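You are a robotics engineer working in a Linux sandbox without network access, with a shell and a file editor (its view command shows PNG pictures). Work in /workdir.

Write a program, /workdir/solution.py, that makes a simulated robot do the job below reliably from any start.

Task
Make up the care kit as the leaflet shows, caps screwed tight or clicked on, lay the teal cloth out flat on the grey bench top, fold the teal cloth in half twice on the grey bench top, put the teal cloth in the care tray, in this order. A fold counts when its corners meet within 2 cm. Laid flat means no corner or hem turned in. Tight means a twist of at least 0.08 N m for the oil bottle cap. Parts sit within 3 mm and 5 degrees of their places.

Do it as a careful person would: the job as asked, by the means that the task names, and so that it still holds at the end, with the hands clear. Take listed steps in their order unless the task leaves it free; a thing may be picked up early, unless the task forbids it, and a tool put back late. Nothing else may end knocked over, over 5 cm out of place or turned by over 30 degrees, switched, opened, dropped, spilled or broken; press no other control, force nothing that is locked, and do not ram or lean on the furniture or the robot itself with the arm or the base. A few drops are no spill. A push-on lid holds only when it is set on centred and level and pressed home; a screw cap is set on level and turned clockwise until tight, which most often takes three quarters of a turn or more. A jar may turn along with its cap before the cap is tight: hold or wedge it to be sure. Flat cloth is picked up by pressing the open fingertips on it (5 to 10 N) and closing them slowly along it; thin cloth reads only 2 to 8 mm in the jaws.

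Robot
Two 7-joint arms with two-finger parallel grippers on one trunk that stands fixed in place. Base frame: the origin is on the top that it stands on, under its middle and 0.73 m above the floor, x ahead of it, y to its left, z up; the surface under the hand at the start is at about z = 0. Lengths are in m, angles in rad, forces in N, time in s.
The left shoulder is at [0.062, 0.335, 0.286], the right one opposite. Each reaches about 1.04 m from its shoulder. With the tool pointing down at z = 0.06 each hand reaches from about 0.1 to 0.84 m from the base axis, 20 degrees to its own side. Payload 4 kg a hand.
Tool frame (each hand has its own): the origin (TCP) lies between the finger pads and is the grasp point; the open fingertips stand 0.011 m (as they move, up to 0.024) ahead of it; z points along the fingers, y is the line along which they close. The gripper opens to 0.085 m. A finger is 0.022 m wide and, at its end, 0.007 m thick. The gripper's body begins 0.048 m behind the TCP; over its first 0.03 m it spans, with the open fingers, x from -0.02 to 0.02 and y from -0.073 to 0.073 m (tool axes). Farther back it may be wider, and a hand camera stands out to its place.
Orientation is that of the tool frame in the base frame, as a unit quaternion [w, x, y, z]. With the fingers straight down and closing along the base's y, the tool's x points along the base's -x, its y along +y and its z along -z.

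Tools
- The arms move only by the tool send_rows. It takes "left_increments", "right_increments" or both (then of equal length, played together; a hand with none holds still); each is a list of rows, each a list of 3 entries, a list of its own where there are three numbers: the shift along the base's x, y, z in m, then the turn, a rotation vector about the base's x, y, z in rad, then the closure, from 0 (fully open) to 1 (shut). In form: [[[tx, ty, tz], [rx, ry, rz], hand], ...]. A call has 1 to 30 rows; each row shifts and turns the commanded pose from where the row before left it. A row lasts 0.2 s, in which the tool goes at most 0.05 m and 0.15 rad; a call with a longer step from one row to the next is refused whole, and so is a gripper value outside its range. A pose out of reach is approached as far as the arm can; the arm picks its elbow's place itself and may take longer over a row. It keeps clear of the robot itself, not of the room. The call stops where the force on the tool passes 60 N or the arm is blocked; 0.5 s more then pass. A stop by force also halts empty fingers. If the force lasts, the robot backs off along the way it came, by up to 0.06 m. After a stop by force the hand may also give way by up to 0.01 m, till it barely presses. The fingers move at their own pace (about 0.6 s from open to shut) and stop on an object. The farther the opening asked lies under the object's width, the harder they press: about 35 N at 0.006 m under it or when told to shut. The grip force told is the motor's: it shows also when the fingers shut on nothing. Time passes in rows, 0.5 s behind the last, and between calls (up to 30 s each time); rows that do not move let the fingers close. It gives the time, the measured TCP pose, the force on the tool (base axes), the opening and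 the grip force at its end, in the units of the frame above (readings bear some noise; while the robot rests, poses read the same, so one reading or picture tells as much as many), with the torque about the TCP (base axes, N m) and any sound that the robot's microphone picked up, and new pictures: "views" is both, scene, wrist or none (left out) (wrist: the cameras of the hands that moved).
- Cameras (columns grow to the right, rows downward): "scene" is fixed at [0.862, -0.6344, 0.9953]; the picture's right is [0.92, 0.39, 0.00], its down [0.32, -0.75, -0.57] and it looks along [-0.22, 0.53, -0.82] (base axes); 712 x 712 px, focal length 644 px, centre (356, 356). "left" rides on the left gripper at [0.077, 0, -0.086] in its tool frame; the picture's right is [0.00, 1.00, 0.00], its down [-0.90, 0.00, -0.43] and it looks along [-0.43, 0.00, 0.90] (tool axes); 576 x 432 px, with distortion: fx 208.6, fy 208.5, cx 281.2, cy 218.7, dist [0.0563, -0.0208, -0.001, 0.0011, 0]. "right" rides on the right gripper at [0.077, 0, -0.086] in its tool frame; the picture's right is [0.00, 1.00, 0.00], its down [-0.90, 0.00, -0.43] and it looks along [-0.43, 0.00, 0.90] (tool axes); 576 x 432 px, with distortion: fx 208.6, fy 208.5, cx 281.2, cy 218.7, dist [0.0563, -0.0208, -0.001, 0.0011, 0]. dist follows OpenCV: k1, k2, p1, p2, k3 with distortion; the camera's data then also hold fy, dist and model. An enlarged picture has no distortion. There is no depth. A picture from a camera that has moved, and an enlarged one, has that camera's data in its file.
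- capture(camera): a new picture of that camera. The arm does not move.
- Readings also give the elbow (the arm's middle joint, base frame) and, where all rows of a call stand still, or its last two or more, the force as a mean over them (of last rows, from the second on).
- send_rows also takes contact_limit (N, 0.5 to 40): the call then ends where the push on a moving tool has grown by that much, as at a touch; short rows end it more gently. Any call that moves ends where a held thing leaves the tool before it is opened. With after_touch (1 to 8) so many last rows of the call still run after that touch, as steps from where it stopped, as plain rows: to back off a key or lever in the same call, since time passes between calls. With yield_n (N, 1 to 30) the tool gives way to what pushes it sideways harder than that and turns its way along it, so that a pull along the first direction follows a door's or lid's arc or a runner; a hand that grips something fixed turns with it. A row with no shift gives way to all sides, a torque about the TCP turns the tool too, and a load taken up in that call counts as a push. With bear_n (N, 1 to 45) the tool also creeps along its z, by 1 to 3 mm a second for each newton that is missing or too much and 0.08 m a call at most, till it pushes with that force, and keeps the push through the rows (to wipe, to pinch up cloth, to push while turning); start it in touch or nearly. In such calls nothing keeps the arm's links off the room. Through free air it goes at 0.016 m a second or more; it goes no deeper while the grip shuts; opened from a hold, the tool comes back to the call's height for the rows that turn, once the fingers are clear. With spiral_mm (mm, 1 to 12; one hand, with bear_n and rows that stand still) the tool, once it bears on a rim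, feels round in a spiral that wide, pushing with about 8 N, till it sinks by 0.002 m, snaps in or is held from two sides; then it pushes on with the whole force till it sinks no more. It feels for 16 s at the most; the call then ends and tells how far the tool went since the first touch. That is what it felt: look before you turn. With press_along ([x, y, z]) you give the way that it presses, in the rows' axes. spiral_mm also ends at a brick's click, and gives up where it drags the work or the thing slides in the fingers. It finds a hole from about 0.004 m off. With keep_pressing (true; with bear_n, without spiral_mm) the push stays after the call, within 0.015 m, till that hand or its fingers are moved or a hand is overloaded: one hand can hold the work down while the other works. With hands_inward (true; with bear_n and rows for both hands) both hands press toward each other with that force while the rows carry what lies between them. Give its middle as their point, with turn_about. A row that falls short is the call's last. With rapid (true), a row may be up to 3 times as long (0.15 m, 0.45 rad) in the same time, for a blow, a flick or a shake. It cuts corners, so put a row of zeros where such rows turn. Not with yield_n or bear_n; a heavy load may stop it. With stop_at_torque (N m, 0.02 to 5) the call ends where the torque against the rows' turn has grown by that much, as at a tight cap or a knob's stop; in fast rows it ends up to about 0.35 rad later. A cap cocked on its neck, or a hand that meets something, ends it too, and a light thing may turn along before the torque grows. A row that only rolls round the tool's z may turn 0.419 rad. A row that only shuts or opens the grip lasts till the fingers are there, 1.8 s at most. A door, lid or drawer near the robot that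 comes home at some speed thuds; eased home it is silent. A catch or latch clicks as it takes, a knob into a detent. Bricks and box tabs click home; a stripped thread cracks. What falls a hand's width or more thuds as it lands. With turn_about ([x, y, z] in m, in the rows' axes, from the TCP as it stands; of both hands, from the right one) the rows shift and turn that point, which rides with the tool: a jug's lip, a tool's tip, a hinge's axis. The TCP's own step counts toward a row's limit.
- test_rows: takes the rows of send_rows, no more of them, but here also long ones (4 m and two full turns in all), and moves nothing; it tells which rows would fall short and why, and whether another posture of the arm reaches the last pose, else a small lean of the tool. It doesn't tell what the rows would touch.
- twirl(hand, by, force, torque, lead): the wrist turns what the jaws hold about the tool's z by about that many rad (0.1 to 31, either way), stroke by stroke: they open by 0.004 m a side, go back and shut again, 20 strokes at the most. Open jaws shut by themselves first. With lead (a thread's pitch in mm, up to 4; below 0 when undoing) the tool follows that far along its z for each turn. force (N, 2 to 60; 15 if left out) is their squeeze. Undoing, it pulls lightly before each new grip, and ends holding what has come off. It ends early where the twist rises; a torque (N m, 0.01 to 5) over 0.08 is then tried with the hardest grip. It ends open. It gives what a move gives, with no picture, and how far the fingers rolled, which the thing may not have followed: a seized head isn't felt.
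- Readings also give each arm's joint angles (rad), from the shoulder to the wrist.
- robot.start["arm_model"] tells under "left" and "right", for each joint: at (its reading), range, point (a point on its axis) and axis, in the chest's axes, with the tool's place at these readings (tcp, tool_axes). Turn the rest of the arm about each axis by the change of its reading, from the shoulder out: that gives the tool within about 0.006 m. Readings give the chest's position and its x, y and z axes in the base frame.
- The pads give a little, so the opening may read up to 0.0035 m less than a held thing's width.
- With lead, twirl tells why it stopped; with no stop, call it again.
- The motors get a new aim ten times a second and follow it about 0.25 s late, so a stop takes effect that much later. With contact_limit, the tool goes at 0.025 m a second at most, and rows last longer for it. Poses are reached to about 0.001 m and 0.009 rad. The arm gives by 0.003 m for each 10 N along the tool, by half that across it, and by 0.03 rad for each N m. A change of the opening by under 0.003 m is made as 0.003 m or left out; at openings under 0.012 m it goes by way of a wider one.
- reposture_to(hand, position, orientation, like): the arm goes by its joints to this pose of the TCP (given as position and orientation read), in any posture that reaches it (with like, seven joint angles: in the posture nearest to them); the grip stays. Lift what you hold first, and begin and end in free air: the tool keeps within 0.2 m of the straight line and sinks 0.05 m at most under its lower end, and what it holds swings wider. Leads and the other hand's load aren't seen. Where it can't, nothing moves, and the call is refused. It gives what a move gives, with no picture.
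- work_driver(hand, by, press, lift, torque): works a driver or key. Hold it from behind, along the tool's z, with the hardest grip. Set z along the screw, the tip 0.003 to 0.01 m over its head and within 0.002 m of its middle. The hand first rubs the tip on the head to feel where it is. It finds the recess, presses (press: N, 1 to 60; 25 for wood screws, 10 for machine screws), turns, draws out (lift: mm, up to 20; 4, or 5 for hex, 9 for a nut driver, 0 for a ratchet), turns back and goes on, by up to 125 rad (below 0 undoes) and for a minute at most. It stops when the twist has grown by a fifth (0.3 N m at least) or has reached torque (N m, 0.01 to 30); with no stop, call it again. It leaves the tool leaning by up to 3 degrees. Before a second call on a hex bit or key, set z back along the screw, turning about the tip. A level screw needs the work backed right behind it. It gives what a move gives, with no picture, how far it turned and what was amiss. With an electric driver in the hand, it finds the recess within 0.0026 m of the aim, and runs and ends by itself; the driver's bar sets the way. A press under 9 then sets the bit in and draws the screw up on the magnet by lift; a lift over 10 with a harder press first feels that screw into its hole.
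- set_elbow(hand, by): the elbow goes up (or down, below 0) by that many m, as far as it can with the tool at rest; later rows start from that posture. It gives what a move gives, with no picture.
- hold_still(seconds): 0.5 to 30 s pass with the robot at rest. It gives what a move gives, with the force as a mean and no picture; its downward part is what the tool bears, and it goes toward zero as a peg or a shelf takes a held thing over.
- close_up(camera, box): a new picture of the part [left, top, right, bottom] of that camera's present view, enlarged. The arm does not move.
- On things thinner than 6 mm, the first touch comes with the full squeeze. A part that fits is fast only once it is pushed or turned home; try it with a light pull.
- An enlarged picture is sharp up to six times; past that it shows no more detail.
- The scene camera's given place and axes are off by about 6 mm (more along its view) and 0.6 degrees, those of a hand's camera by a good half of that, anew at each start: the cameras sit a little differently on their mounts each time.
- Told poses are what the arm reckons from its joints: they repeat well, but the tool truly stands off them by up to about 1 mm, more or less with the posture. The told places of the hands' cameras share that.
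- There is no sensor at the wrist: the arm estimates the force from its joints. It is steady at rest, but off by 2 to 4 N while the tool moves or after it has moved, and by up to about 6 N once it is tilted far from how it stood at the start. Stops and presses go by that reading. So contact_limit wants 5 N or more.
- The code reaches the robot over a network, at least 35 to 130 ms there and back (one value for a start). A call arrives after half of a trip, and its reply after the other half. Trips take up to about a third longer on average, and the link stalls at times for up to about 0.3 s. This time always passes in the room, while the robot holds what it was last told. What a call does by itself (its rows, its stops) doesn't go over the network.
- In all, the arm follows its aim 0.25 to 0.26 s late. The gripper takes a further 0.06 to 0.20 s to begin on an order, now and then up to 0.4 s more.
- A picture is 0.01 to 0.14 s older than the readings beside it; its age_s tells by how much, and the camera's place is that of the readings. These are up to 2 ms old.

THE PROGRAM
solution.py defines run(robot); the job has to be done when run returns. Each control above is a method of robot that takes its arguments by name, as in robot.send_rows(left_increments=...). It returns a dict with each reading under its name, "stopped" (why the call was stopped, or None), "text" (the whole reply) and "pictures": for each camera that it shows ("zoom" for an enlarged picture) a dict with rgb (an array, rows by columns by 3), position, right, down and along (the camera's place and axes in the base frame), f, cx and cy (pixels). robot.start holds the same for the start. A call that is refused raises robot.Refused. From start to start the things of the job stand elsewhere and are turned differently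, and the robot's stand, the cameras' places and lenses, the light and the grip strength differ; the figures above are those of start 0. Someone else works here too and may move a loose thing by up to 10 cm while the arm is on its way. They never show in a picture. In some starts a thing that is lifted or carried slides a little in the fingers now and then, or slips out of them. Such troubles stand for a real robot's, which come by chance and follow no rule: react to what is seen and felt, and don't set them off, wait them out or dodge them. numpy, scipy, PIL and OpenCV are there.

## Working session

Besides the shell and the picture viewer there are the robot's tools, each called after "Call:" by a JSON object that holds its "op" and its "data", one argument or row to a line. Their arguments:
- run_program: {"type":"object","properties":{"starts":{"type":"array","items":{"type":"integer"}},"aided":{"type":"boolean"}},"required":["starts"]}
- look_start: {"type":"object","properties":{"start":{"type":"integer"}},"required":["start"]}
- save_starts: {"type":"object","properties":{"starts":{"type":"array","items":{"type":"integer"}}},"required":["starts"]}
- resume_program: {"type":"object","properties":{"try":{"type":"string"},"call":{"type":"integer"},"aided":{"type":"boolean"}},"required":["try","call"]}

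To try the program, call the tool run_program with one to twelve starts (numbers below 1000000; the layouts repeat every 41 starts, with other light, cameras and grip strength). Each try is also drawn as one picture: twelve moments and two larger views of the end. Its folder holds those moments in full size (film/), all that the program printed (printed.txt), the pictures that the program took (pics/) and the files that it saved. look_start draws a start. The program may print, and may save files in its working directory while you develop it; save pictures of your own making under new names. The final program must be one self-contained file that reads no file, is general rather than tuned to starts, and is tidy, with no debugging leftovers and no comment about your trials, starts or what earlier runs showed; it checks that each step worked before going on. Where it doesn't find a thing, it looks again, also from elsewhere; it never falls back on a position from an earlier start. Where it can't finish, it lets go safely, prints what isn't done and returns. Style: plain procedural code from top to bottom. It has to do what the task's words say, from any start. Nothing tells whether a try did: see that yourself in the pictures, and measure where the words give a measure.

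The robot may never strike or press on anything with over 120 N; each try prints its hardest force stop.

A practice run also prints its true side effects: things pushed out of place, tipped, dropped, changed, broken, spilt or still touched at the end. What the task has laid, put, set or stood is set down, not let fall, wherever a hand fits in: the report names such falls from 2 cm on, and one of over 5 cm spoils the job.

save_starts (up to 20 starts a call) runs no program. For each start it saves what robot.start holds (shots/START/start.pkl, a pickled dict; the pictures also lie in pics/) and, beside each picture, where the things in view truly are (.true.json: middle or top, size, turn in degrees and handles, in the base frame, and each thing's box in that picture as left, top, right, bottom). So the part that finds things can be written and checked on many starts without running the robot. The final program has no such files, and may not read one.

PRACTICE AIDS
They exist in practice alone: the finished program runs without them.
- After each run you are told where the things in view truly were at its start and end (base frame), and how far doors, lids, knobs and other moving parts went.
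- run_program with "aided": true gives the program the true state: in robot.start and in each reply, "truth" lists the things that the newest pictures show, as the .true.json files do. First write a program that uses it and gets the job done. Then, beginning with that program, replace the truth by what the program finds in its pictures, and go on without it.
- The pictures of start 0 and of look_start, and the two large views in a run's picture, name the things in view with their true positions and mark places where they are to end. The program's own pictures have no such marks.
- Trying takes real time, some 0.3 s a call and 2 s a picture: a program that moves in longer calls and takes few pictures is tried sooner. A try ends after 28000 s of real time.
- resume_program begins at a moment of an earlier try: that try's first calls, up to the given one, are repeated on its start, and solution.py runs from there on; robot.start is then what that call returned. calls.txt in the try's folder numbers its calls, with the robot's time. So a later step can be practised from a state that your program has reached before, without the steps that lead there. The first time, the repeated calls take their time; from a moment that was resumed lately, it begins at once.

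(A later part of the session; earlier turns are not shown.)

```bash
cd /workdir && cat src/c_cloth.py && cat exp/f4.py exp/f5.py
```

```text
# ---------------------------------------------------------------- seeing the cloth

CLOTH = 0.293
EDGE = 0.739


def free_middle():
    """The middle of the bench between the leaflet, the front edge and the tray."""
    c, R = S["tray"]
    return vec(0.548, min(-0.03, (c + np.vstack(TRAY_PIECES) @ R.T)[:, 1].min() - 0.19), 0)


def outline(v, centre, z):
    """The cloth's outline, counterclockwise with a point every millimetre."""
    mask, _ = plan_view(v, centre, 0.45, z, image=tinted(v, "cloth"))
    mask = cv2.morphologyEx((mask > 0.5).astype(np.uint8), cv2.MORPH_CLOSE, np.ones((5, 5), np.uint8))
    contours, _ = cv2.findContours(mask, cv2.RETR_EXTERNAL, cv2.CHAIN_APPROX_NONE)
    if not contours or max(map(cv2.contourArea, contours)) < 3000:
        return None
    P = (max(contours, key=cv2.contourArea)[:, 0, ::-1] + 0.5) * 0.001 - 0.45 + centre[:2]
    P = ndimage.gaussian_filter1d(P if spread(P) > 0 else P[::-1], 1.2, axis=0, mode="wrap")
    way = np.r_[0, np.cumsum(np.linalg.norm(np.roll(P, -1, 0) - P, axis=1))]
    steps = np.arange(0, way[-1], 0.001)
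    S["dbg"] = v
    return np.column_stack([np.interp(steps, way[:-1], P[:, 0]), np.interp(steps, way[:-1], P[:, 1]), 0 * steps])


def spread(P):
    """The share of the open cloth's area that an outline encloses."""
    return float(np.sum(P[:, 0] * np.roll(P[:, 1], -1) - P[:, 1] * np.roll(P[:, 0], -1))) / 2 / CLOTH ** 2


def part_hands():
    """Takes each hand to its own side, one at a time; by the joints where the straight way is barred."""
    for h in ("right", "left", "right"):
        if not done(go(h, vec(0.45, 0.45 * SIDE_OF[h], 0.33), down(-np.pi))):
            by_joints(h)


def look_at_cloth(centre=None, z=0.003):
    """The outline from above; looks again from elsewhere while the cloth is not wholly in view."""
    centre = free_middle() if centre is None else centre
    for shift in (0.25, -0.15, 0.4, 0):
        p = hand_for_eye("left", at(centre + 0.05 * EX, 0.43), down(-np.pi))
        legs = ({h: (at(S[h]["p"], max(S[h]["p"][2], 0.2)), None, OPEN) for h in HANDS},
                {"left": (p, leaned("left", p, down(-np.pi), span=0.7)), "right": (vec(0.42, -0.45, 0.28), down(-np.pi))})
        if not done(move(*legs)):
            part_hands()
            move(legs[1])
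        v = snap("left", centre, 0.29, 0.0)
        P = outline(v, centre, z)
        if P is not None and in_picture(v, project(v, P), 6).all():
            return P
        centre = free_middle() + shift * EY if P is None else P.mean(0)
    raise Failed("the cloth was not found")


def turning(P, reach):
    before, after = P - np.roll(P, reach, 0), np.roll(P, -reach, 0) - P
    return np.arctan2(np.cross(before, after)[:, 2], (before * after).sum(1))


def vertices(P):
    turn = turning(P, 10) + turning(P, 22)
    return np.flatnonzero((turn == ndimage.maximum_filter1d(turn, 31, mode="wrap")) & (turn > 1.1))


def inward(P, i):
    return unit(unit(P[i - 40] - P[i]) + unit(P[(i + 40) % len(P)] - P[i]))


def four_sides(P):
    """Fits four straight sides to an outline. Gives their corners, counterclockwise, and how far it strays from them."""
    u = heading(np.radians(cv2.minAreaRect((P[:, :2] * 1000).astype(np.float32))[2]))
    w = np.cross(EZ, u)
    ends = [int(np.argmax(P @ d)) for d in (u + w, w - u, -u - w, u - w)]
    normals, offsets = [], []
    for i, j in zip(ends, ends[1:] + ends[:1]):
        side = P[(i + np.arange((j - i) % len(P) + 2)) % len(P), :2]
        dx, dy, x, y = cv2.fitLine((1000 * side).astype(np.float32), cv2.DIST_L1, 0, 0.01, 0.01)[:, 0]
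        normal = vec(dy, -dx) * np.sign(vec(dx, dy) @ (side[-1] - side[0]))
        normals.append(normal)
        offsets.append(normal @ vec(x, y) / 1000)
    normals, offsets = np.array(normals), np.array(offsets)
    K = np.array([at(np.linalg.lstsq(normals[[k - 1, k]], offsets[[k - 1, k]], rcond=None)[0], 0) for k in range(4)])
    return K, float(abs((P[:, :2] @ normals.T - offsets).max(1)).max())


def sides_of(K):
    return np.linalg.norm(np.roll(K, -1, 0) - K, axis=1)


def lies_flat(P, slack):
    """Whether the outline has the open cloth's sides and corners, but for so much."""
    K, stray = four_sides(P)
    cut = np.linalg.norm(P[:, None] - K, axis=2).min(0)
    trace("FLAT", slack, spread(P), sides_of(K), cut, stray)
    return sides_of(K).min() > CLOTH - 0.004 - slack and cut.max() < 0.75 * slack and stray < 0.003 + 0.5 * slack


def lies_folded(P, length, width):
    """Whether the outline is a clean oblong of this size: a layer that lies askew would stick out of it."""
    K, stray = four_sides(P)
    over = np.sort(sides_of(K)) - (width, width, length, length)
    trace("FOLDED", spread(P), over, stray, np.linalg.norm(P[:, None] - K, axis=2).min(0))
    return -0.014 < over.min() and over.max() < 0.013 and stray < 0.009


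def hems(P, trailing):
    """Scored pairs of the outline's vertices, the likeliest ends of a hem first: sharp, square, a hem apart and trailing."""
    found, corners = [], vertices(P)
    sharp, skew = np.minimum(turning(P, 8), 1.4), abs(turning(P, 20) - 1.5)
    behind = ((P @ trailing).max() - P @ trailing) / np.ptp(P @ trailing)
    for i, j in itertools.permutations(corners, 2):
        run = (i + np.arange((j - i) % len(P) + 1)) % len(P)
        if 0.13 < norm(P[j] - P[i]) < CLOTH + 0.015 and len(run) < 420:
            bulge = np.ptp(P[run] @ np.cross(EZ, unit(P[j] - P[i])))
            passed = sum(max(0, sharp[k] - 0.8) for k in corners if k in run[1:-1])
            score = 1.9 * sharp[[i, j]].min() - 0.8 * skew[[i, j]].sum() - 1.4 * behind[[i, j]].min() - 17 * bulge
            found.append((score - 0.01 * abs(len(run) - 1000 * CLOTH) - 0.4 * passed, i, j))
    return [hem for hem in sorted(found, reverse=True) if hem[0] > -1.5]


def well_on(P, p, step, closing, bite):
    """Steps on from p till both fingertips stand on the cloth; gives that place and the line to close along."""
    contour = (1000 * P[:, :2]).astype(np.float32)

    def depth(q):
        fingers = [1000 * (q + side * closing * (bite / 2 + 0.0035))[:2] for side in (-1, 1)]
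        return min(7, *(cv2.pointPolygonTest(contour, tuple(finger), True) for finger in fingers))
    return max((p + t * step for t in np.arange(0, 0.055, 0.001)), key=depth), closing


# ---------------------------------------------------------------- handling the cloth

def tips(h):
    return S[h]["p"] + reach_of_tips(S[h]["gap"]) * S[h]["R"][:, 2]


def holds(h):
    return 0.0006 < S[h]["gap"] < 0.02


def yaw_range(h, p):
    """The yaws that the last wrist joint allows at p, with some room."""
    middle = bearing(p - shoulder(h)) - np.pi * SIDE_OF[h]
    return middle - 2.72, middle + 2.72


def tips_at(h, p, yaw, gap=0.0, lean=0 * EZ, level=True):
    """The pose with the fingertips at p, leaned as asked and as the reach needs; level keeps the fingers at one height."""
    R = rot(lean) @ down(np.clip(yaw, *yaw_range(h, p)))
    R = leaned(h, p + 0.02 * EZ, R, R[:, 1] if level else None, 0.675)
    return p + EZ * 0.011 * abs(R[2, 0]) - reach_of_tips(gap) * R[:, 2], R, gap


def easy_yaw(h, p, closing, turn=0.0, later=None, outward=0 * EZ):
    """Of the two yaws that close the fingers along a line, the one that suits the wrist now and after a turn."""
    def cost(yaw):
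        over = [abs(a - np.clip(a, *yaw_range(h, q))) for a, q in ((yaw, p), (yaw + turn, p if later is None else later))]
        return 2 * over[0] + over[1] + heading(yaw) @ outward
    return min(bearing(closing) + np.pi * np.arange(-3.5, 4), key=cost)


def making_way(h, out, yaw, splay=0.0):
    """A lean round the closing line that splays a hand from its fellow, and takes the nearer one out of the other arm's way."""
    across = heading(yaw + np.pi / 2)
    return across * ((np.cross(EZ, out) * splay - 0.3 * SIDE_OF[h] * EX * min(out[0], 0) ** 2) @ across)


def fits(poses):
    """Whether hands in these poses are over the bench, in reach and clear of the things and of each other."""
    points = [p + 0.005 * EZ + hand_points(gap) @ R.T for p, R, gap in poses.values()]
    if len(points) == 2 and np.linalg.norm(points[0][:, None] - points[1], axis=2).min() < 0.02:
        return False
    if max(hand[:12, 0].max() for hand in points) > EDGE:
        return False
    return room(np.vstack(points), ["bench"]) > 0.006 and all(arm_span(h, p, R) < 0.695 for h, (p, R, _) in poses.items())


def arms_apart(poses):
    """How far, seen from above, either wrist keeps from the other arm."""
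    wrists = {h: p - 0.31 * R[:, 2] for h, (p, R, _) in poses.items()}
    return min(np.linalg.norm((np.linspace(shoulder(h), wrists[h], 40) - wrists[other])[:, :2], axis=1).min()
               for h, other in (HANDS, HANDS[::-1]))


def lean_of(poses):
    return max(np.arccos(-R[2, 2]) for _, R, _ in poses.values())


def handy(poses):
    """Whether both hands can work the cloth in these poses: about upright, and with their arms apart."""
    return lean_of(poses) < 0.45 and arms_apart(poses) > 0.095 and fits(poses)


def way_onto(poses):
    """Legs that turn the hands while they are high and well apart, and then set them down."""
    return [{h: (p + vec(0, 0.08 * SIDE_OF[h], 0.17), R, gap) for h, (p, R, gap) in poses.items()},
            {h: (p + 0.07 * EZ, R, gap) for h, (p, R, gap) in poses.items()}, poses]


def lift_off(hands):
    move({h: (S[h]["p"] + 0.08 * EZ,) for h in hands}, {h: (S[h]["p"] + vec(0, 0.05 * SIDE_OF[h], 0.19),) for h in hands})


def unpinch(slides, gap):
    """Opens the fingers while they press and slide, so that they smooth the pleats out, and lifts off."""
    move({**{h: () for h in slides}, "rows": 2},
         {**{h: (S[h]["p"] + slide, None, gap) for h, slide in slides.items()}, "rows": round(gap / 0.008), "ease": True},
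         {"rows": 1}, bear_n=5)
    lift_off(slides)


def pinch(poses, slides, force=7):
    """Presses the open fingers on the cloth, shuts them slowly as the hands slide, and lets go unless each then holds."""
    if not done(move(*way_onto(poses))):
        return False
    bite = max(gap for _, _, gap in poses.values())
    steps = [{h: (p + slides[h] * (1 - gap / bite), None, gap) for h, (p, _, _) in poses.items()}
             for gap in (*np.linspace(bite, 0.015, round(bite / 0.006 - 1.5)), 0)]
    move({"rows": 3}, *steps, {"rows": 2}, bear_n=force)
    pressed = {h: (S[h]["p"] + 0.002 * EZ,) for h in poses}
    move({h: (S[h]["p"] + 0.014 * EZ,) for h in poses}, {"rows": 1})
    trace("GAPS", [S[h]["gap"] for h in poses], [S[h]["force"] for h in poses], bite, force)
    if all(map(holds, poses)):
        return True
    move(pressed)
    unpinch({h: -slide for h, slide in slides.items()}, bite)
    return False


def laying(way, end, length, run_up=0.056):
    """A way to lay so much hanging cloth down, and the pinches' path for it as points and speeds."""
    steps = ((length + run_up, length + 0.026, 0.12), (length - 0.03 + run_up / 2, length - 0.029, 0.24),
             (0.045 + run_up / 7, 0.042, 0.18), (0.013, 0.012, 0.14) if length < 0.2 else (-0.002, 0.026, 0.14), (0, 0, 0.05))
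    return way, [(end - back * way + z * EZ, speed) for back, z, speed in steps]


def scraping(y):
    """As laying, but the trailing hem is drawn over the bench's front edge, which turns its curled corners out."""
    steps = ((-0.089, 0.29, 0.15), (0.026, 0.29, 0.12), (0.026, 0.205, 0.12), (-0.119, 0.186, 0.2), (-0.184, 0.123, 0.2),
             (-0.219, 0.045, 0.2), (-0.326, 0.03, 0.14), (-0.324, 0.004, 0.05))
    return -EX, [(vec(EDGE + x, y, z), speed) for x, z, speed in steps]


def grip_pose(stroke, h, p, turn=0.0, gap=0.0, level=True):
    yaw = stroke["yaws"][h] + turn
    lean = making_way(h, SIDE_OF[h] * heading(stroke["line"] + turn), yaw, stroke["splay"])
    return tips_at(h, p, yaw, gap, lean + stroke["tilt"] * np.cross(EZ, rot(EZ * turn) @ stroke["closings"][h]), level)


def abreast(stroke, middle, share=1.0, speed=0.18):
    """A leg that brings the two pinches either side of middle, with a share of the stroke's turn made."""
    turn, level = share * stroke["turn"], share == 0 or middle[2] < 0.04 and stroke["presses"]
    half = heading(stroke["line"] + turn) * stroke["span"] / 2
    return {"speed": speed, **{h: grip_pose(stroke, h, middle + side * half, turn, 0.0, level) for h, side in SIDE_OF.items()}}


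def plan_stroke(holds_on, goals, bite, z=0.003, sided=False, presses=False, tilt=0.0):
    """Plans to pinch the cloth with both hands and lay it down elsewhere, the pinched edge leading.

    holds_on: choices of two grips, each a point and the line to close along, and of the side that is to lead.
    goals: choices of the way to lay it, with the path. sided: the inner fingers stay put as the outer ones close.
    presses: the fingers are to press as they open again. tilt: the outer fingers stand lower, beside the cloth.
    """
    strokes = []
    for (grips, outer), order, (way, path) in itertools.product(holds_on, (1, -1), goals):
        ends, closings = zip(*grips[::order])
        line, span = np.pi / 2 + wrap(bearing(ends[0] - ends[1]) - np.pi / 2), norm(ends[0] - ends[1])
        outer = heading(line + np.pi / 2) * np.sign(outer @ heading(line + np.pi / 2))
        turn = wrap(bearing(way) - bearing(outer))
        if max(abs(line - np.pi / 2), abs(line + turn - np.pi / 2)) > 2.05:
            continue
        stroke = dict(line=line, turn=turn, way=way, path=path, bite=bite, presses=presses, tilt=tilt,
                      splay=0.09 * (span < 0.17), closings={}, yaws={}, poses={})
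        for h, p, closing in zip(HANDS, ends, closings):
            out = SIDE_OF[h] * heading(line)
            later = path[-1][0] + rot(EZ * turn) @ out * span / 2
            stroke["closings"][h] = -closing if closing @ out < -0.3 else closing
            stroke["yaws"][h] = easy_yaw(h, p, closing, turn, later, out * (4 if stroke["splay"] else 0.1))
            stroke["poses"][h] = grip_pose(stroke, h, p + z * EZ, gap=bite)
        gathered = sum(abs(closing @ heading(line)) for closing in closings) * bite / 2
        share = sided * min(1, max(span - 0.156, 0.002) / (gathered + 1e-6))
        stroke["slides"] = {h: -share * closing * bite / 2 for h, closing in stroke["closings"].items()}
        stroke.update(start=(sum(ends) + sum(stroke["slides"].values())) / 2, gathered=gathered,
                      span=max(span - gathered, min(span, 0.157)) - 0.004)
        if handy(stroke["poses"]):
            lean, apart = lean_of(stroke["poses"]), arms_apart(stroke["poses"])
            strokes.append((abs(turn) + 3 * lean + 0.5 * abs(line + turn - np.pi / 2) + 20 * max(0, 0.15 - apart), stroke))
    for cost, stroke in sorted(strokes, key=lambda s: s[0]):
        marks = [abreast(stroke, at(p, max(p[2], 0.055))) for p, _ in (stroke["path"][1], stroke["path"][-1])]
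        if reachable(*way_onto(stroke["poses"]), abreast(stroke, at(stroke["start"], 0.15), 0), *marks):
            trace("STROKE", cost, np.degrees([stroke["line"], stroke["turn"], *stroke["yaws"].values()]).round(), stroke["span"], stroke["way"], len(stroke["path"]))
            return stroke
    if strokes:
        trace("NOSTROKE", len(strokes))
    return None


def pull_taut(stroke, limit):
    """Draws the hands slowly apart, up to a span or till the cloth is taut, and leaves it just so."""
    for _ in range(4):
        span = norm(tips("left") - tips("right"))
        if span > limit - 0.004 or not all(map(holds, HANDS)):
            break
        before = S["right"]["force"][1] - S["left"]["force"][1]
        rows = int((limit - span) / 0.004) + 1
        move({**{h: (S[h]["p"] + side * EY * (limit - span) / 2,) for h, side in SIDE_OF.items()}, "rows": rows}, contact_limit=3.5)
        if S["right"]["force"][1] - S["left"]["force"][1] > max(before + 2, 3):
            span = norm(tips("left") - tips("right")) - 0.008
            break
    trace("SPAN", stroke["span"], limit, span, S["left"]["force"], S["right"]["force"])
    stroke["span"] = span


def put_down(stroke, back):
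    """Ends a stroke that went wrong, where it began or where it was to end, with both hands empty."""
    trace("PUTDOWN", back)
    middle = (tips("left") + tips("right")) / 2
    if back or middle[2] < 0.17 and norm((middle - stroke["start"])[:2]) < 0.015:
        legs = [abreast(stroke, at(stroke["start"], z), 0) for z in (max(middle[2], 0.15 * back), 0.012)]
    else:
        legs = [abreast(stroke, stroke["path"][-1][0] + 0.012 * EZ)]
    any(done(move(*legs)) for _ in range(3))
    move({h: (None, None, stroke["bite"]) for h in HANDS})
    lift_off(HANDS)


def lift_and_lay(stroke, limit=0.0, over=0.0):
    """Lifts what is pinched, widens it up to a limit and lays it along the stroke's path; tells whether that went through."""
    start, (first, speed), (end, _) = stroke["start"], stroke["path"][0], stroke["path"][-1]
    midway = at(end + 0.55 * (first - end), first[2] + over)
    legs = [abreast(stroke, at(start, z), 0, 0.15) for z in (0.03, min(midway[2], 0.15))]
    legs += [abreast(stroke, at(start + t * (midway - start), midway[2]), t) for t in (0.33, 0.67, 1)]
    if done(move(*legs)) and all(map(holds, HANDS)):
        if limit > stroke["span"]:
            pull_taut(stroke, limit)
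        if done(move(abreast(stroke, first, 1, speed), {"rows": 3})) and all(map(holds, HANDS)):
            trace("stage", "hang", at(first, first[2] / 2), first[2] / 2 + 0.1)
            if done(move(*[abreast(stroke, p, 1, speed) for p, speed in stroke["path"][1:]])):
                S["trailing"] = -stroke["way"]
                trace("stage", "laid", end - 0.08 * stroke["way"], 0.2)
                return True
    put_down(stroke, over > 0)
    return False


# ---------------------------------------------------------------- opening, folding and stowing the cloth

def smooth_out(P):
    """Presses on two corners at a time and draws them apart, as long as a side or a diagonal is short."""
    tried = []
    for _ in range(6):
        K = four_sides(P)[0]
        C = P[np.linalg.norm(P[:, None] - K, axis=2).argmin(0)]
        if not lies_flat(P, 0.036) or np.linalg.norm(C - K, axis=1).max() > 0.012:
            break
        pulls = [(CLOTH - norm(C[k] - C[k - 1]), k, k - 1) for k in range(4)]
        pulls += [((norm(K[k + 1] - K[k - 1]) - norm(K[k] - K[k + 2])) / 2, k, k + 2) for k in (0, 1)]
        for short, i, j in sorted(pulls, reverse=True):
            mark = np.r_[K[i] + K[j], abs(K[i] - K[j]), 0.3 * np.sign(np.prod((K[i] - K[j])[:2])) * (j - i == 2)]
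            if short < 0.006:
                return P
            if sum(norm(mark - other) < 0.1 for other in tried) > (short > 0.012):
                continue
            tried.append(mark)
            poses, outs = smoothing_poses(*(C[k] + 0.02 * unit(K.mean(0) - K[k]) for k in (i, j)))
            trace("SMOOTH", short, i, j, bool(poses))
            if poses and done(move(*way_onto(poses))):
                pull = min(short, 0.03) / 2 + 0.004 * (j - i != 2)
                move({"rows": 2}, {**{h: (S[h]["p"] + out * pull,) for h, out in outs.items()}, "speed": 0.025}, bear_n=5)
                lift_off(HANDS)
                P = look_at_cloth()
                show(P, [], "smoothed")
                break
        else:
            break
    return P


def smoothing_poses(a, b):
    """Shut fingers on two points, and for each hand the way out from the other."""
    for ends in sorted(((a, b), (b, a)), key=lambda ends: (ends[1] - ends[0]) @ vec(-0.3 * np.sign(a[1] + b[1]), 1, 0)):
        outs = {h: side * unit(ends[0] - ends[1]) for h, side in SIDE_OF.items()}
        yaws = {h: easy_yaw(h, p, outs[h]) for h, p in zip(HANDS, ends)}
        poses = {h: tips_at(h, p + 0.003 * EZ, yaws[h], 0.0, making_way(h, outs[h], yaws[h])) for h, p in zip(HANDS, ends)}
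        if outs["left"][1] > -0.45 and handy(poses) and reachable(*way_onto(poses)):
            return poses, outs
    return None, None


def by_one_hand(P, attempt):
    """Hangs the cloth from one of the points that stick out farthest, and draws it out on the free bench."""
    points = sorted(vertices(P), key=lambda k: -norm(P[k] - P.mean(0)) + 0.3 * P[k, 1] + 0.03 * np.sin(attempt * k))
    for k, h in itertools.product([*points, *range(0, len(P), 50)], HANDS[::-1]):
        p, closing = well_on(P, P[k], inward(P, k), inward(P, k), 0.052)
        poses = {h: tips_at(h, at(p, 0.003 + 0.008 * in_compartment(p)), easy_yaw(h, p, closing), 0.052)}
        if fits(poses):
            break
    else:
        raise Failed("there is no way to take the cloth")
    show(P, [p], "one")
    if h == "right":
        go("left", vec(0.4, 0.55, 0.33))
    if pinch(poses, {h: 0 * EZ}):
        middle, yaw = free_middle() - 0.02 * EX, yaw_of(S[h]["R"])
        yaw = easy_yaw(h, p, S[h]["R"][:, 1], outward=-9 * heading(yaw))
        first, last = (0.17, -0.24) if h == "right" else (-0.2, 0.12)
        move({h: (at(S[h]["p"], 0.25),), "speed": 0.18},
             {h: tips_at(h, middle + vec(0, first, 0.38), yaw, level=False), "speed": 0.18},
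             {h: tips_at(h, middle + vec(0, last, 0.015), yaw, level=False), "speed": 0.18})
        go(h, gap=0.04)
        lift_off([h])
        S["trailing"] = -SIDE_OF[h] * EY


def by_the_ends(P, bite):
    """Grips on the far ends of a heap. One keeps well beside the corner there, so that the two flaps hang unequal."""
    few = np.arange(0, len(P), 4)
    far = np.linalg.norm(P[few, None] - P[few], axis=2)
    i, j = sorted(few[list(np.unravel_index(np.argmax(far), far.shape))], key=lambda k: P[k] @ S["trailing"])
    tip = np.argmax(turning(P, 8) * (np.linalg.norm(P - P[j], axis=1) < 0.08))
    beside = np.argmax(np.linalg.norm(P - P[i], axis=1) * (np.linalg.norm(P - P[tip], axis=1) > 0.07))
    head = well_on(P, P[i], inward(P, i), -inward(P, i), bite)
    goals = [laying(way, free_middle() + 0.098 * way + vec(0, -0.04, 0.004), 0.262, 0.046) for way in (EX, -EX)]
    for k in (beside, j) if turning(P, 8)[tip] > 0.95 else (j,):
        along = unit(P[(k + 20) % len(P)] - P[k - 20])
        into = np.cross(EZ, along)
        for closing in (along, -into) if turning(P, 20)[k] < 0.8 else (-into, along):
            grips = [head, well_on(P, P[k] + 0.015 * into, into, closing, bite)]
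            yield [(grips, side * np.cross(P[k] - P[i], EZ)) for side in (1, -1)], goals


def by_a_hem(P, bite, skip):
    """Grips on the ends of the likeliest hems, best closing along the hem and laid over the bench's edge."""
    middle, found, options = free_middle(), hems(P, S["trailing"])[:4], []
    goals = (scraping(middle[1]), 0), (laying(EX, middle + vec(0.133, 0, 0.004), 0.262), 0.4 if spread(P) > 0.7 else 0.1)
    for rank, (score, i, j) in enumerate(found):
        u = unit(P[j] - P[i])
        w = np.cross(EZ, u)
        ends = [((well_on(P, P[k] + 0.015 * w, d, -d, bite), 0), (well_on(P, P[k] + 0.015 * d, w, -w, bite), 0.25))
                for k, d in ((i, u), (j, -u))]
        for choice in itertools.product(*ends, goals):
            (a, b, goal), costs = zip(*choice)
            options.append((sum(costs) - score + 9 * (rank < skip % len(found)), [([a, b], -w)], [goal]))
    return [option[1:] for option in sorted(options, key=lambda option: option[0])]


def open_cloth():
    """Lifts and lays the cloth by its likeliest hem till it lies flat; gives its outline then."""
    heaped, best, stale, misses = True, 0.0, 0, 0
    for attempt in range(28):
        P = look_at_cloth()
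        if lies_flat(P, 0.036):
            show(P, [], "near")
            P = smooth_out(P)
            if lies_flat(P, 0.008 + 0.001 * min(stale, 3) + 0.001 * max(0, stale - 7)):
                return P
        area = spread(P)
        if not misses:
            best, stale = (area, 0) if area > best + 0.06 else (best, stale + 1)
        heaped = heaped and area < 0.45 or area < 0.25
        bite = 0.052 if heaped else 0.04 + 0.006 * min(misses, 2)
        choices = by_the_ends(P, bite) if heaped else by_a_hem(P, bite, misses // 2)
        strokes = (plan_stroke(*choice, bite, sided=True, presses=True) for choice in choices)
        stroke = None if stale > 1 + 2 * (best > 0.7) and area < 0.68 or misses > 3 else next(filter(None, strokes), None)
        if not stroke:
            by_one_hand(P, attempt)
            heaped, best, stale, misses = True, 0.0, 0, 0
            continue
        show(P, [p for p, _, _ in stroke["poses"].values()], "ends" if heaped else "hem" if stroke["way"][0] > 0 else "scr")
        if not pinch(stroke["poses"], stroke["slides"]):
            misses += 1
            continue
        limit = CLOTH - 0.03 - 1.75 * stroke["gathered"] if area > 0.7 else 0.3
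        stroke["span"] = max(min(0.155, stroke["span"]), min(stroke["span"], limit))
        if lift_and_lay(stroke, limit):
            unpinch({h: rot(EZ * stroke["turn"]) @ d * (bite / 2 + 0.006) for h, d in stroke["closings"].items()}, bite)
        heaped, misses = False, 0
    raise Failed("the cloth would not lie flat")
def seen(P,text,r=0.2):
    show(P,[],text); snap('left',P.mean(0),r,0.0); return P
def chain(P):
    P=seen(fold(P,EX,1),'fold1'); lies_folded(P,CLOTH,CLOTH/2)
    if not 0.44<spread(P)<0.6: return
    P=seen(fold(P,EY,2),'fold2',0.12); lies_folded(P,CLOTH/2,CLOTH/2)
    if not 0.2<spread(P)<0.32: return
    if stow(P):
        P=seen(look_at_cloth(S['tray'][0]-0.035*S['tray'][1][:,1],0.01),'end',0.12); lies_folded(P,CLOTH/2,CLOTH/2)
def run(robot):
    dev_begin(robot); S['wall']=1400; S['trailing']=EY
    sid=S['sid']
    log('T',T)
    try:
        ready_arms(); calibrate_left()
        S['things']={n:seat_of(n) for n in NAMES}
        while True:
            P=open_cloth(); show(P,[],'flat')
            chain(P)
    except Enough: pass
    except Failed as e:
        log('FAILED',e); print('FAILED',e)
```

```bash
cd /workdir && cat mm.py fl.sh && python3 mm.py 033 330 0:61-65 0:72-76 0:83-87 && ./fl.sh 033 0 | head -80
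```

```text
import sys,glob,numpy as np,cv2
from PIL import Image
# mm.py RUN size start:a-b start:a,b ...   one row per arg
run=sys.argv[1]; size=int(sys.argv[2]); rows=[]
for arg in sys.argv[3:]:
    s,ids=arg.split(':'); d='/workdir/runs/%s_start%s'%(run,s); ks=[]
    for i in ids.split(','):
        if '-' in i: a,b=map(int,i.split('-')); ks+=list(range(a,b+1))
        else: ks.append(int(i))
    ims=[]
    for k in ks:
        try: im=np.array(Image.open(d+'/v%03d.png'%k).convert('RGB'))
        except Exception: continue
        im=np.clip(im*(120/max(np.median(im),1)),0,255).astype(np.uint8)
        f=size/max(im.shape[:2]); im=cv2.resize(im,None,fx=f,fy=f,interpolation=cv2.INTER_AREA)
        c=np.zeros((size,size,3),np.uint8); c[:im.shape[0],:im.shape[1]]=im[:size,:size]; cv2.putText(c,'%s:%d'%(s,k),(3,16),0,0.55,(255,255,0),2); ims.append(c)
    rows.append(ims)
n=max(map(len,rows))
Image.fromarray(np.vstack([np.hstack(r+[np.zeros_like(r[0])]*(n-len(r))) for r in rows])).save('/workdir/tmp/m.png')
awk '/TRUTH.* flat /{p=1} /TRUTH.* (ends|hem|scr|one) /{if(p)print substr($0,1,30); p=0} p' runs/$1_start$2/log.txt | grep -E "${3:-^(TRUTH|STAGE|GAPS|CLAMP|EDGE|ELBOW|FOLD|WAYS)|OFF|test|stopped}" | cut -c1-${4:-250}
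TRUTH 0 flat A0.98 0.98 0.007 pairs [288.0, 292.0, 292.0, 292.0, 407.0, 417.0] ((0.395 0.121 0.001) (0.392 -0.171 0.002) (0.684 -0.179 0.001) (0.683 0.113 0.004))
EDGE [0.758, -0.0856, 0.0] [[0.3969, 0.1206, 0.0], [0.3916, -0.1699, 0.0]] [[0.6827, 0.1139, 0.0], [0.683, -0.1774, 0.0]] [[0.6827, 0.1139, 0.0], [0.683, -0.1774, 0.0]]
TRUTH 0 slid1 A0.93 0.96 0.007 pairs [285.0, 288.0, 289.0, 289.0, 405.0, 410.0] ((0.471 0.069 0.001) (0.468 -0.22 0.001) (0.753 -0.228 -0.013) (0.76 0.06 -0.004))
EDGE [0.758, -0.0863, 0.0] [[0.4899, 0.0698, 0.0], [0.4686, -0.2195, 0.0]] [[0.7733, 0.0594, 0.0], [0.752, -0.2324, 0.0]] [[0.7597, 0.0599, 0.0], [0.7482, -0.2322, 0.0]]
TRUTH 0 slid1 A0.90 0.92 0.009 pairs [270.0, 284.0, 288.0, 289.0, 396.0, 404.0] ((0.473 0.062 0.001) (0.474 -0.227 0.001) (0.743 -0.226 -0.026) (0.757 0.061 -0.003))
EDGE [0.758, -0.0869, 0.0] [[0.493, 0.0645, 0.0], [0.4745, -0.2254, 0.0]] [[0.7766, 0.0613, 0.0], [0.758, -0.2319, 0.0]] [[0.7565, 0.0615, 0.0], [0.7417, -0.2316, 0.0]]
TRUTH 0 slid1 A0.90 0.92 0.009 pairs [268.0, 284.0, 288.0, 288.0, 395.0, 402.0] ((0.474 0.059 0.001) (0.476 -0.229 0.001) (0.743 -0.229 -0.026) (0.758 0.058 -0.004))
EDGE [0.758, -0.087, 0.0] [[0.4997, 0.0617, 0.0], [0.4764, -0.2279, 0.0]] [[0.7834, 0.0577, 0.0], [0.76, -0.2353, 0.0]] [[0.7573, 0.0581, 0.0], [0.7418, -0.2348, 0.0]]
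TRUTH 0 slid1 A0.90 0.92 0.007 pairs [267.0, 283.0, 286.0, 288.0, 393.0, 402.0] ((0.475 0.058 0.001) (0.475 -0.23 0.001) (0.741 -0.23 -0.026) (0.758 0.055 -0.003))
EDGE [0.758, -0.0855, 0.0] [[0.5003, 0.0605, 0.0], [0.4749, -0.2291, 0.0]] [[0.7839, 0.0542, 0.0], [0.7585, -0.2357, 0.0]] [[0.7579, 0.0548, 0.0], [0.7413, -0.2353, 0.0]]
TRUTH 0 slid1 A0.90 0.93 0.007 pairs [268.0, 285.0, 286.0, 288.0, 394.0, 403.0] ((0.475 0.058 0.001) (0.475 -0.23 0.001) (0.742 -0.23 -0.026) (0.76 0.055 -0.004))
TRUTH 0 fold1 A0.91 0.93 0.007 pairs [268.0, 285.0, 286.0, 288.0, 394.0, 403.0] ((0.475 0.058 0.001) (0.475 -0.23 0.001) (0.742 -0.23 -0.026) (0.76 0.055 -0.004))
FOLDED 0.9102 [0.1145, 0.1305, -0.0053, -0.0009] 0.0053 [0.0009, 0.0019, 0.0024, 0.0002]
TRUTH 0 near A0.91 0.93 0.007 pairs [268.0, 285.0, 286.0, 288.0, 394.0, 403.0] ((0.475 0.058 0.001) (0.475 -0.23 0.001) (0.742 -0.23 -0.026) (0.76 0.055 -0.004))
  test left hand would fall short: row 3 (row 3: the arm would meet the other arm; short by 0.012 m and 0.0 rad; another posture of the arm reaches the last pose)
TRUTH 0 smoothed A0.92 0.92 0.007 pairs [268.0, 286.0, 286.0, 293.0, 395.0, 406.0] ((0.474 0.059 0.001) (0.475 -0.234 0.002) (0.742 -0.23 -0.026) (0.76 0.055 -0.004))
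  test left hand would fall short: row 3 (row 3: the arm would meet the other arm; short by 0.012 m and 0.0 rad; another posture of the arm reaches the last pose)
TRUTH 0 scr A0.92 0.92 0.007 p
TRUTH 0 flat A0.98 0.98 0.007 pairs [287.0, 291.0, 293.0, 294.0, 410.0, 415.0] ((0.685 0.096 0.001) (0.399 0.123 0.004) (0.366 -0.169 0.001) (0.656 -0.196 0.004))
EDGE [0.758, -0.0871, 0.0] [[0.3973, 0.1233, 0.0], [0.3672, -0.169, 0.0]] [[0.6844, 0.0959, 0.0], [0.6546, -0.1968, 0.0]] [[0.6844, 0.0959, 0.0], [0.6546, -0.1968, 0.0]]
TRUTH 0 slid1 A0.94 0.95 0.007 pairs [285.0, 291.0, 292.0, 293.0, 410.0, 411.0] ((0.757 0.061 -0.011) (0.472 0.061 0.004) (0.469 -0.232 0.001) (0.761 -0.23 -0.004))
EDGE [0.758, -0.0859, 0.0] [[0.4993, 0.0617, 0.0], [0.4693, -0.2311, 0.0]] [[0.7828, 0.06, 0.0], [0.759, -0.2308, 0.0]] [[0.7528, 0.0602, 0.0], [0.759, -0.2308, 0.0]]
TRUTH 0 slid1 A0.95 0.96 0.008 pairs [280.0, 289.0, 292.0, 294.0, 407.0, 410.0] ((0.755 0.058 -0.006) (0.475 0.059 0.004) (0.468 -0.235 0.001) (0.76 -0.231 -0.003))
EDGE [0.758, -0.0843, 0.0] [[0.5036, 0.0587, 0.0], [0.4687, -0.234, 0.0]] [[0.7872, 0.0557, 0.0], [0.7594, -0.2316, 0.0]] [[0.7537, 0.056, 0.0], [0.7594, -0.2316, 0.0]]
TRUTH 0 slid1 A0.95 0.96 0.008 pairs [279.0, 288.0, 292.0, 293.0, 406.0, 409.0] ((0.754 0.057 -0.006) (0.475 0.058 0.004) (0.468 -0.235 0.001) (0.76 -0.231 -0.003))
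EDGE [0.758, -0.0842, 0.0] [[0.5023, 0.0586, 0.0], [0.4692, -0.2342, 0.0]] [[0.7859, 0.0552, 0.0], [0.7591, -0.2319, 0.0]] [[0.7534, 0.0556, 0.0], [0.7591, -0.2319, 0.0]]
TRUTH 0 slid1 A0.95 0.96 0.008 pairs [279.0, 288.0, 292.0, 293.0, 406.0, 409.0] ((0.754 0.057 -0.007) (0.475 0.058 0.004) (0.468 -0.235 0.001) (0.76 -0.231 -0.003))
EDGE [0.758, -0.084, 0.0] [[0.5084, 0.0578, 0.0], [0.4684, -0.2333, 0.0]] [[0.792, 0.0553, 0.0], [0.7591, -0.2308, 0.0]] [[0.7527, 0.0557, 0.0], [0.7591, -0.2308, 0.0]]
TRUTH 0 slid1 A0.94 0.95 0.012 pairs [270.0, 287.0, 292.0, 293.0, 403.0, 405.0] ((0.746 0.056 -0.001) (0.476 0.057 0.004) (0.468 -0.236 0.001) (0.76 -0.231 -0.003))
TRUTH 0 fold1 A0.95 0.95 0.012 pairs [270.0, 287.0, 292.0, 293.0, 403.0, 405.0] ((0.746 0.056 -0.001) (0.476 0.057 0.004) (0.468 -0.236 0.001) (0.76 -0.231 -0.003))
FOLDED 0.9548 [0.1289, 0.1394, -0.0042, 0.0006] 0.0085 [0.0015, 0.0049, 0.005, 0.0048]
TRUTH 0 near A0.95 0.95 0.012 pairs [270.0, 287.0, 292.0, 293.0, 403.0, 405.0] ((0.746 0.056 -0.001) (0.476 0.057 0.004) (0.468 -0.236 0.001) (0.76 -0.231 -0.003))
TRUTH 0 scr A0.95 0.95 0.012 p
TRUTH 0 flat A0.99 0.99 0.007 pairs [288.0, 292.0, 293.0, 297.0, 409.0, 418.0] ((0.685 0.123 0.001) (0.397 0.121 0.003) (0.393 -0.176 0.001) (0.685 -0.17 0.004))
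EDGE [0.758, -0.0861, 0.0] [[0.3945, 0.1206, 0.0], [0.3918, -0.1738, 0.0]] [[0.6837, 0.1224, 0.0], [0.6827, -0.1699, 0.0]] [[0.6837, 0.1224, 0.0], [0.6827, -0.1699, 0.0]]
TRUTH 0 slid1 A0.95 0.96 0.007 pairs [284.0, 291.0, 293.0, 295.0, 409.0, 413.0] ((0.756 0.062 -0.013) (0.472 0.06 0.003) (0.469 -0.235 0.001) (0.762 -0.229 -0.004))
EDGE [0.758, -0.0848, 0.0] [[0.4984, 0.0594, 0.0], [0.4698, -0.2342, 0.0]] [[0.7834, 0.0586, 0.0], [0.7613, -0.2302, 0.0]] [[0.7538, 0.0587, 0.0], [0.7613, -0.2302, 0.0]]
TRUTH 0 slid1 A0.95 0.96 0.007 pairs [283.0, 288.0, 293.0, 295.0, 407.0, 412.0] ((0.756 0.059 -0.01) (0.473 0.059 0.003) (0.468 -0.236 0.001) (0.761 -0.229 -0.003))
EDGE [0.758, -0.0845, 0.0] [[0.5035, 0.0584, 0.0], [0.4684, -0.2347, 0.0]] [[0.7885, 0.0575, 0.0], [0.7594, -0.2301, 0.0]] [[0.7529, 0.0576, 0.0], [0.7594, -0.2301, 0.0]]
TRUTH 0 slid1 A0.95 0.97 0.007 pairs [282.0, 287.0, 293.0, 294.0, 407.0, 411.0] ((0.756 0.054 -0.012) (0.474 0.057 0.003) (0.466 -0.237 0.001) (0.759 -0.233 -0.003))
EDGE [0.758, -0.0833, 0.0] [[0.472, 0.0229, 0.0], [0.4667, -0.2363, 0.0]] [[0.7555, 0.0531, 0.0], [0.7577, -0.2335, 0.0]] [[0.7518, 0.0527, 0.0], [0.7577, -0.2335, 0.0]]
CLAMP [[0.755, 0.0331, 0.003], [0.755, -0.2135, 0.003]] (0.6597 0.6476)
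ELBOW [0.4569, 0.331, 0.4259] [0.5, 0.6, -0.7] [-3.4, 0.5, -1.5]
GAPS (0.0014 0.0011) ([1.6, -1.2, 0.8] [-2.4, 2.0, -1.7])
STAGE clamped 61 ((753 37 9) (480 62 2) (479 -232 1) (754 -219 12)) (256 274 276 294 384 393)
FOLD [[0.755, 0.0331, 0.003], [0.755, -0.2135, 0.003]] [[0.4725, 0.0029, 0.013], [0.4693, -0.2163, 0.013]] (0.0105 0.0105)
STAGE hang 64 ((532 12 113) (481 62 3) (474 -232 1) (530 -221 114)) (127 131 233 275 294 308)
STAGE laid 65 ((472 6 19) (481 62 3) (473 -231 2) (470 -222 21)) (21 59 228 238 285 293)
ELBOW [0.409, 0.4152, 0.505] [0.3358, -0.5161, 0.543]
TRUTH 0 fold1 A0.50 0.51 0.018 pairs [5.0, 40.0, 260.0, 264.0, 295.0, 299.0] ((0.465 0.028 0.013) (0.481 0.063 0.004) (0.473 -0.232 0.001) (0.47 -0.236 0.001))
FOLDED 0.505 [-0.0022, 0.0002, 0.0048, 0.0088] 0.0157 [0.0019, 0.0173, 0.0056, 0.0003]
EDGE [0.759, -0.0033, 0.0] [[0.4698, -0.2359, 0.0], [0.6146, -0.24, 0.0]] [[0.4792, 0.0629, 0.0], [0.6058, 0.0625, 0.0]] [[0.4792, 0.0629, 0.0], [0.6058, 0.0625, 0.0]]
TRUTH 0 slid2 A0.51 0.52 0.018 pairs [5.0, 39.0, 265.0, 269.0, 298.0, 302.0] ((0.661 0.074 0.015) (0.695 0.058 0.006) (0.397 0.062 0.001) (0.393 0.065 0.001))
EDGE [0.759, -0.005, 0.0] [[0.3915, 0.0637, 0.0], [0.3937, -0.0817, 0.0]] [[0.6937, 0.0588, 0.0], [0.6928, -0.0712, 0.0]] [[0.6937, 0.0588, 0.0], [0.6928, -0.0712, 0.0]]
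TRUTH 0 slid2 A0.51 0.52 0.019 pairs [6.0, 43.0, 265.0, 270.0, 297.0, 302.0] ((0.729 0.076 0.017) (0.762 0.058 -0.004) (0.465 0.063 0.001) (0.46 0.066 0.001))
EDGE [0.759, -0.0043, 0.0] [[0.4594, 0.0653, 0.0], [0.4608, -0.0811, 0.0]] [[0.7601, 0.0592, 0.0], [0.759, -0.0693, 0.0]] [[0.7601, 0.0592, 0.0], [0.759, -0.0693, 0.0]]
CLAMP [[0.755, 0.0392, 0.003], [0.755, -0.0493, 0.003]] (0.6585 0.6566)
ELBOW [0.4572, 0.34, 0.4239] [0.8, -0.6, -1.1] [-3.8, 0.9, -0.2]
GAPS (0.0014 0.0025) ([2.7, -1.9, 1.5] [-3.5, 1.6, 1.1])
STAGE clamped 72 ((750 56 24) (752 38 -37) (490 69 1) (489 73 1)) (4 64 261 263 267 268)
FOLD [[0.755, 0.0392, 0.003], [0.755, -0.0493, 0.003]] [[0.4644, 0.0453, 0.015], [0.4648, -0.0611, 0.015]] (0.0125 0.0125)
STAGE hang 75 ((526 63 123) (601 -72 59) (495 71 1) (495 75 1)) (4 126 126 167 187 190)
STAGE laid 76 ((466 59 36) (549 -63 31) (495 71 1) (495 75 2)) (4 47 47 148 148 151)
ELBOW [0.3969, 0.456, 0.5041] [0.348, -0.205, 0.5662]
TRUTH 0 fold2 A0.28 0.29 0.032 pairs [4.0, 53.0, 53.0, 147.0, 150.0, 174.0] ((0.442 0.071 0.003) (0.553 -0.061 0.027) (0.495 0.071 0.001) (0.495 0.075 0.002))
FOLDED 0.2756 [0.0023, 0.0028, 0.0032, 0.0231] 0.0072 [0.0037, 0.0084, 0.0064, 0.0079]
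EDGE [0.761, -0.0207, 0.0] [[0.4345, -0.0708, 0.0], [0.5822, -0.0839, 0.0]] [[0.4399, 0.0696, 0.0], [0.6012, 0.0631, 0.0]] [[0.4399, 0.0696, 0.0], [0.6012, 0.0631, 0.0]]
TRUTH 0 slid4 A0.28 0.29 0.031 pairs [4.0, 48.0, 48.0, 143.0, 147.0, 172.0] ((0.754 0.068 -0.002) (0.636 -0.055 0.024) (0.754 0.02 -0.006) (0.758 0.02 -0.007))
EDGE [0.761, -0.0198, 0.0] [[0.6113, 0.0607, 0.0], [0.614, -0.0917, 0.0]] [[0.7528, 0.0693, 0.0], [0.763, -0.09, 0.0]] [[0.7528, 0.0693, 0.0], [0.763, -0.09, 0.0]]
TRUTH 0 slid4 A0.28 0.28 0.031 pairs [5.0, 48.0, 48.0, 142.0, 146.0, 173.0] ((0.757 0.066 -0.006) (0.639 -0.056 0.025) (0.756 0.018 -0.007) (0.761 0.018 -0.008))
EDGE [0.761, -0.0197, 0.0] [[0.6164, 0.062, 0.0], [0.6161, -0.0919, 0.0]] [[0.7556, 0.0677, 0.0], [0.7661, -0.0914, 0.0]] [[0.7555, 0.0677, 0.0], [0.7661, -0.0914, 0.0]]
CLAMP [[0.755, 0.0477, 0.003], [0.755, -0.0714, 0.003]] (0.6569 0.653)
ELBOW [0.4571, 0.345, 0.4239] [1.6, 0.0, -1.1] [-3.0, 1.1, 1.2]
GAPS (0.0014 0.0029) ([0.0, -2.5, 2.6] [-2.4, 1.6, 3.5])
STAGE clamped 83 ((771 38 10) (650 -57 20) (767 1 -24) (769 2 -25)) (2 50 50 138 140 154)
WAYSIN ((-1.2529 (0.65 0.65) -0.1317 0.0029 0.0692 0.0157) (-1.167 (0.55 0.65) -0.1317 0.003 0.0587 0.0168))
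STAGE hang 86 ((519 336 205) (478 227 76) (548 297 156) (543 303 160)) (9 61 69 127 131 174)
STAGE laid 87 ((679 325 21) (525 242 34) (621 285 7) (622 289 8)) (4 69 72 109 111 175)
TRUTH 0 end A0.30 0.3 0.057 pairs [4.0, 80.0, 83.0, 107.0, 109.0, 182.0] ((0.679 0.34 0.028) (0.524 0.244 0.033) (0.619 0.286 0.007) (0.62 0.29 0.008))
FOLDED 0.3038 [0.0043, 0.0045, 0.0078, 0.0612] 0.0075 [0.0039, 0.0114, 0.001, 0.0094]
```

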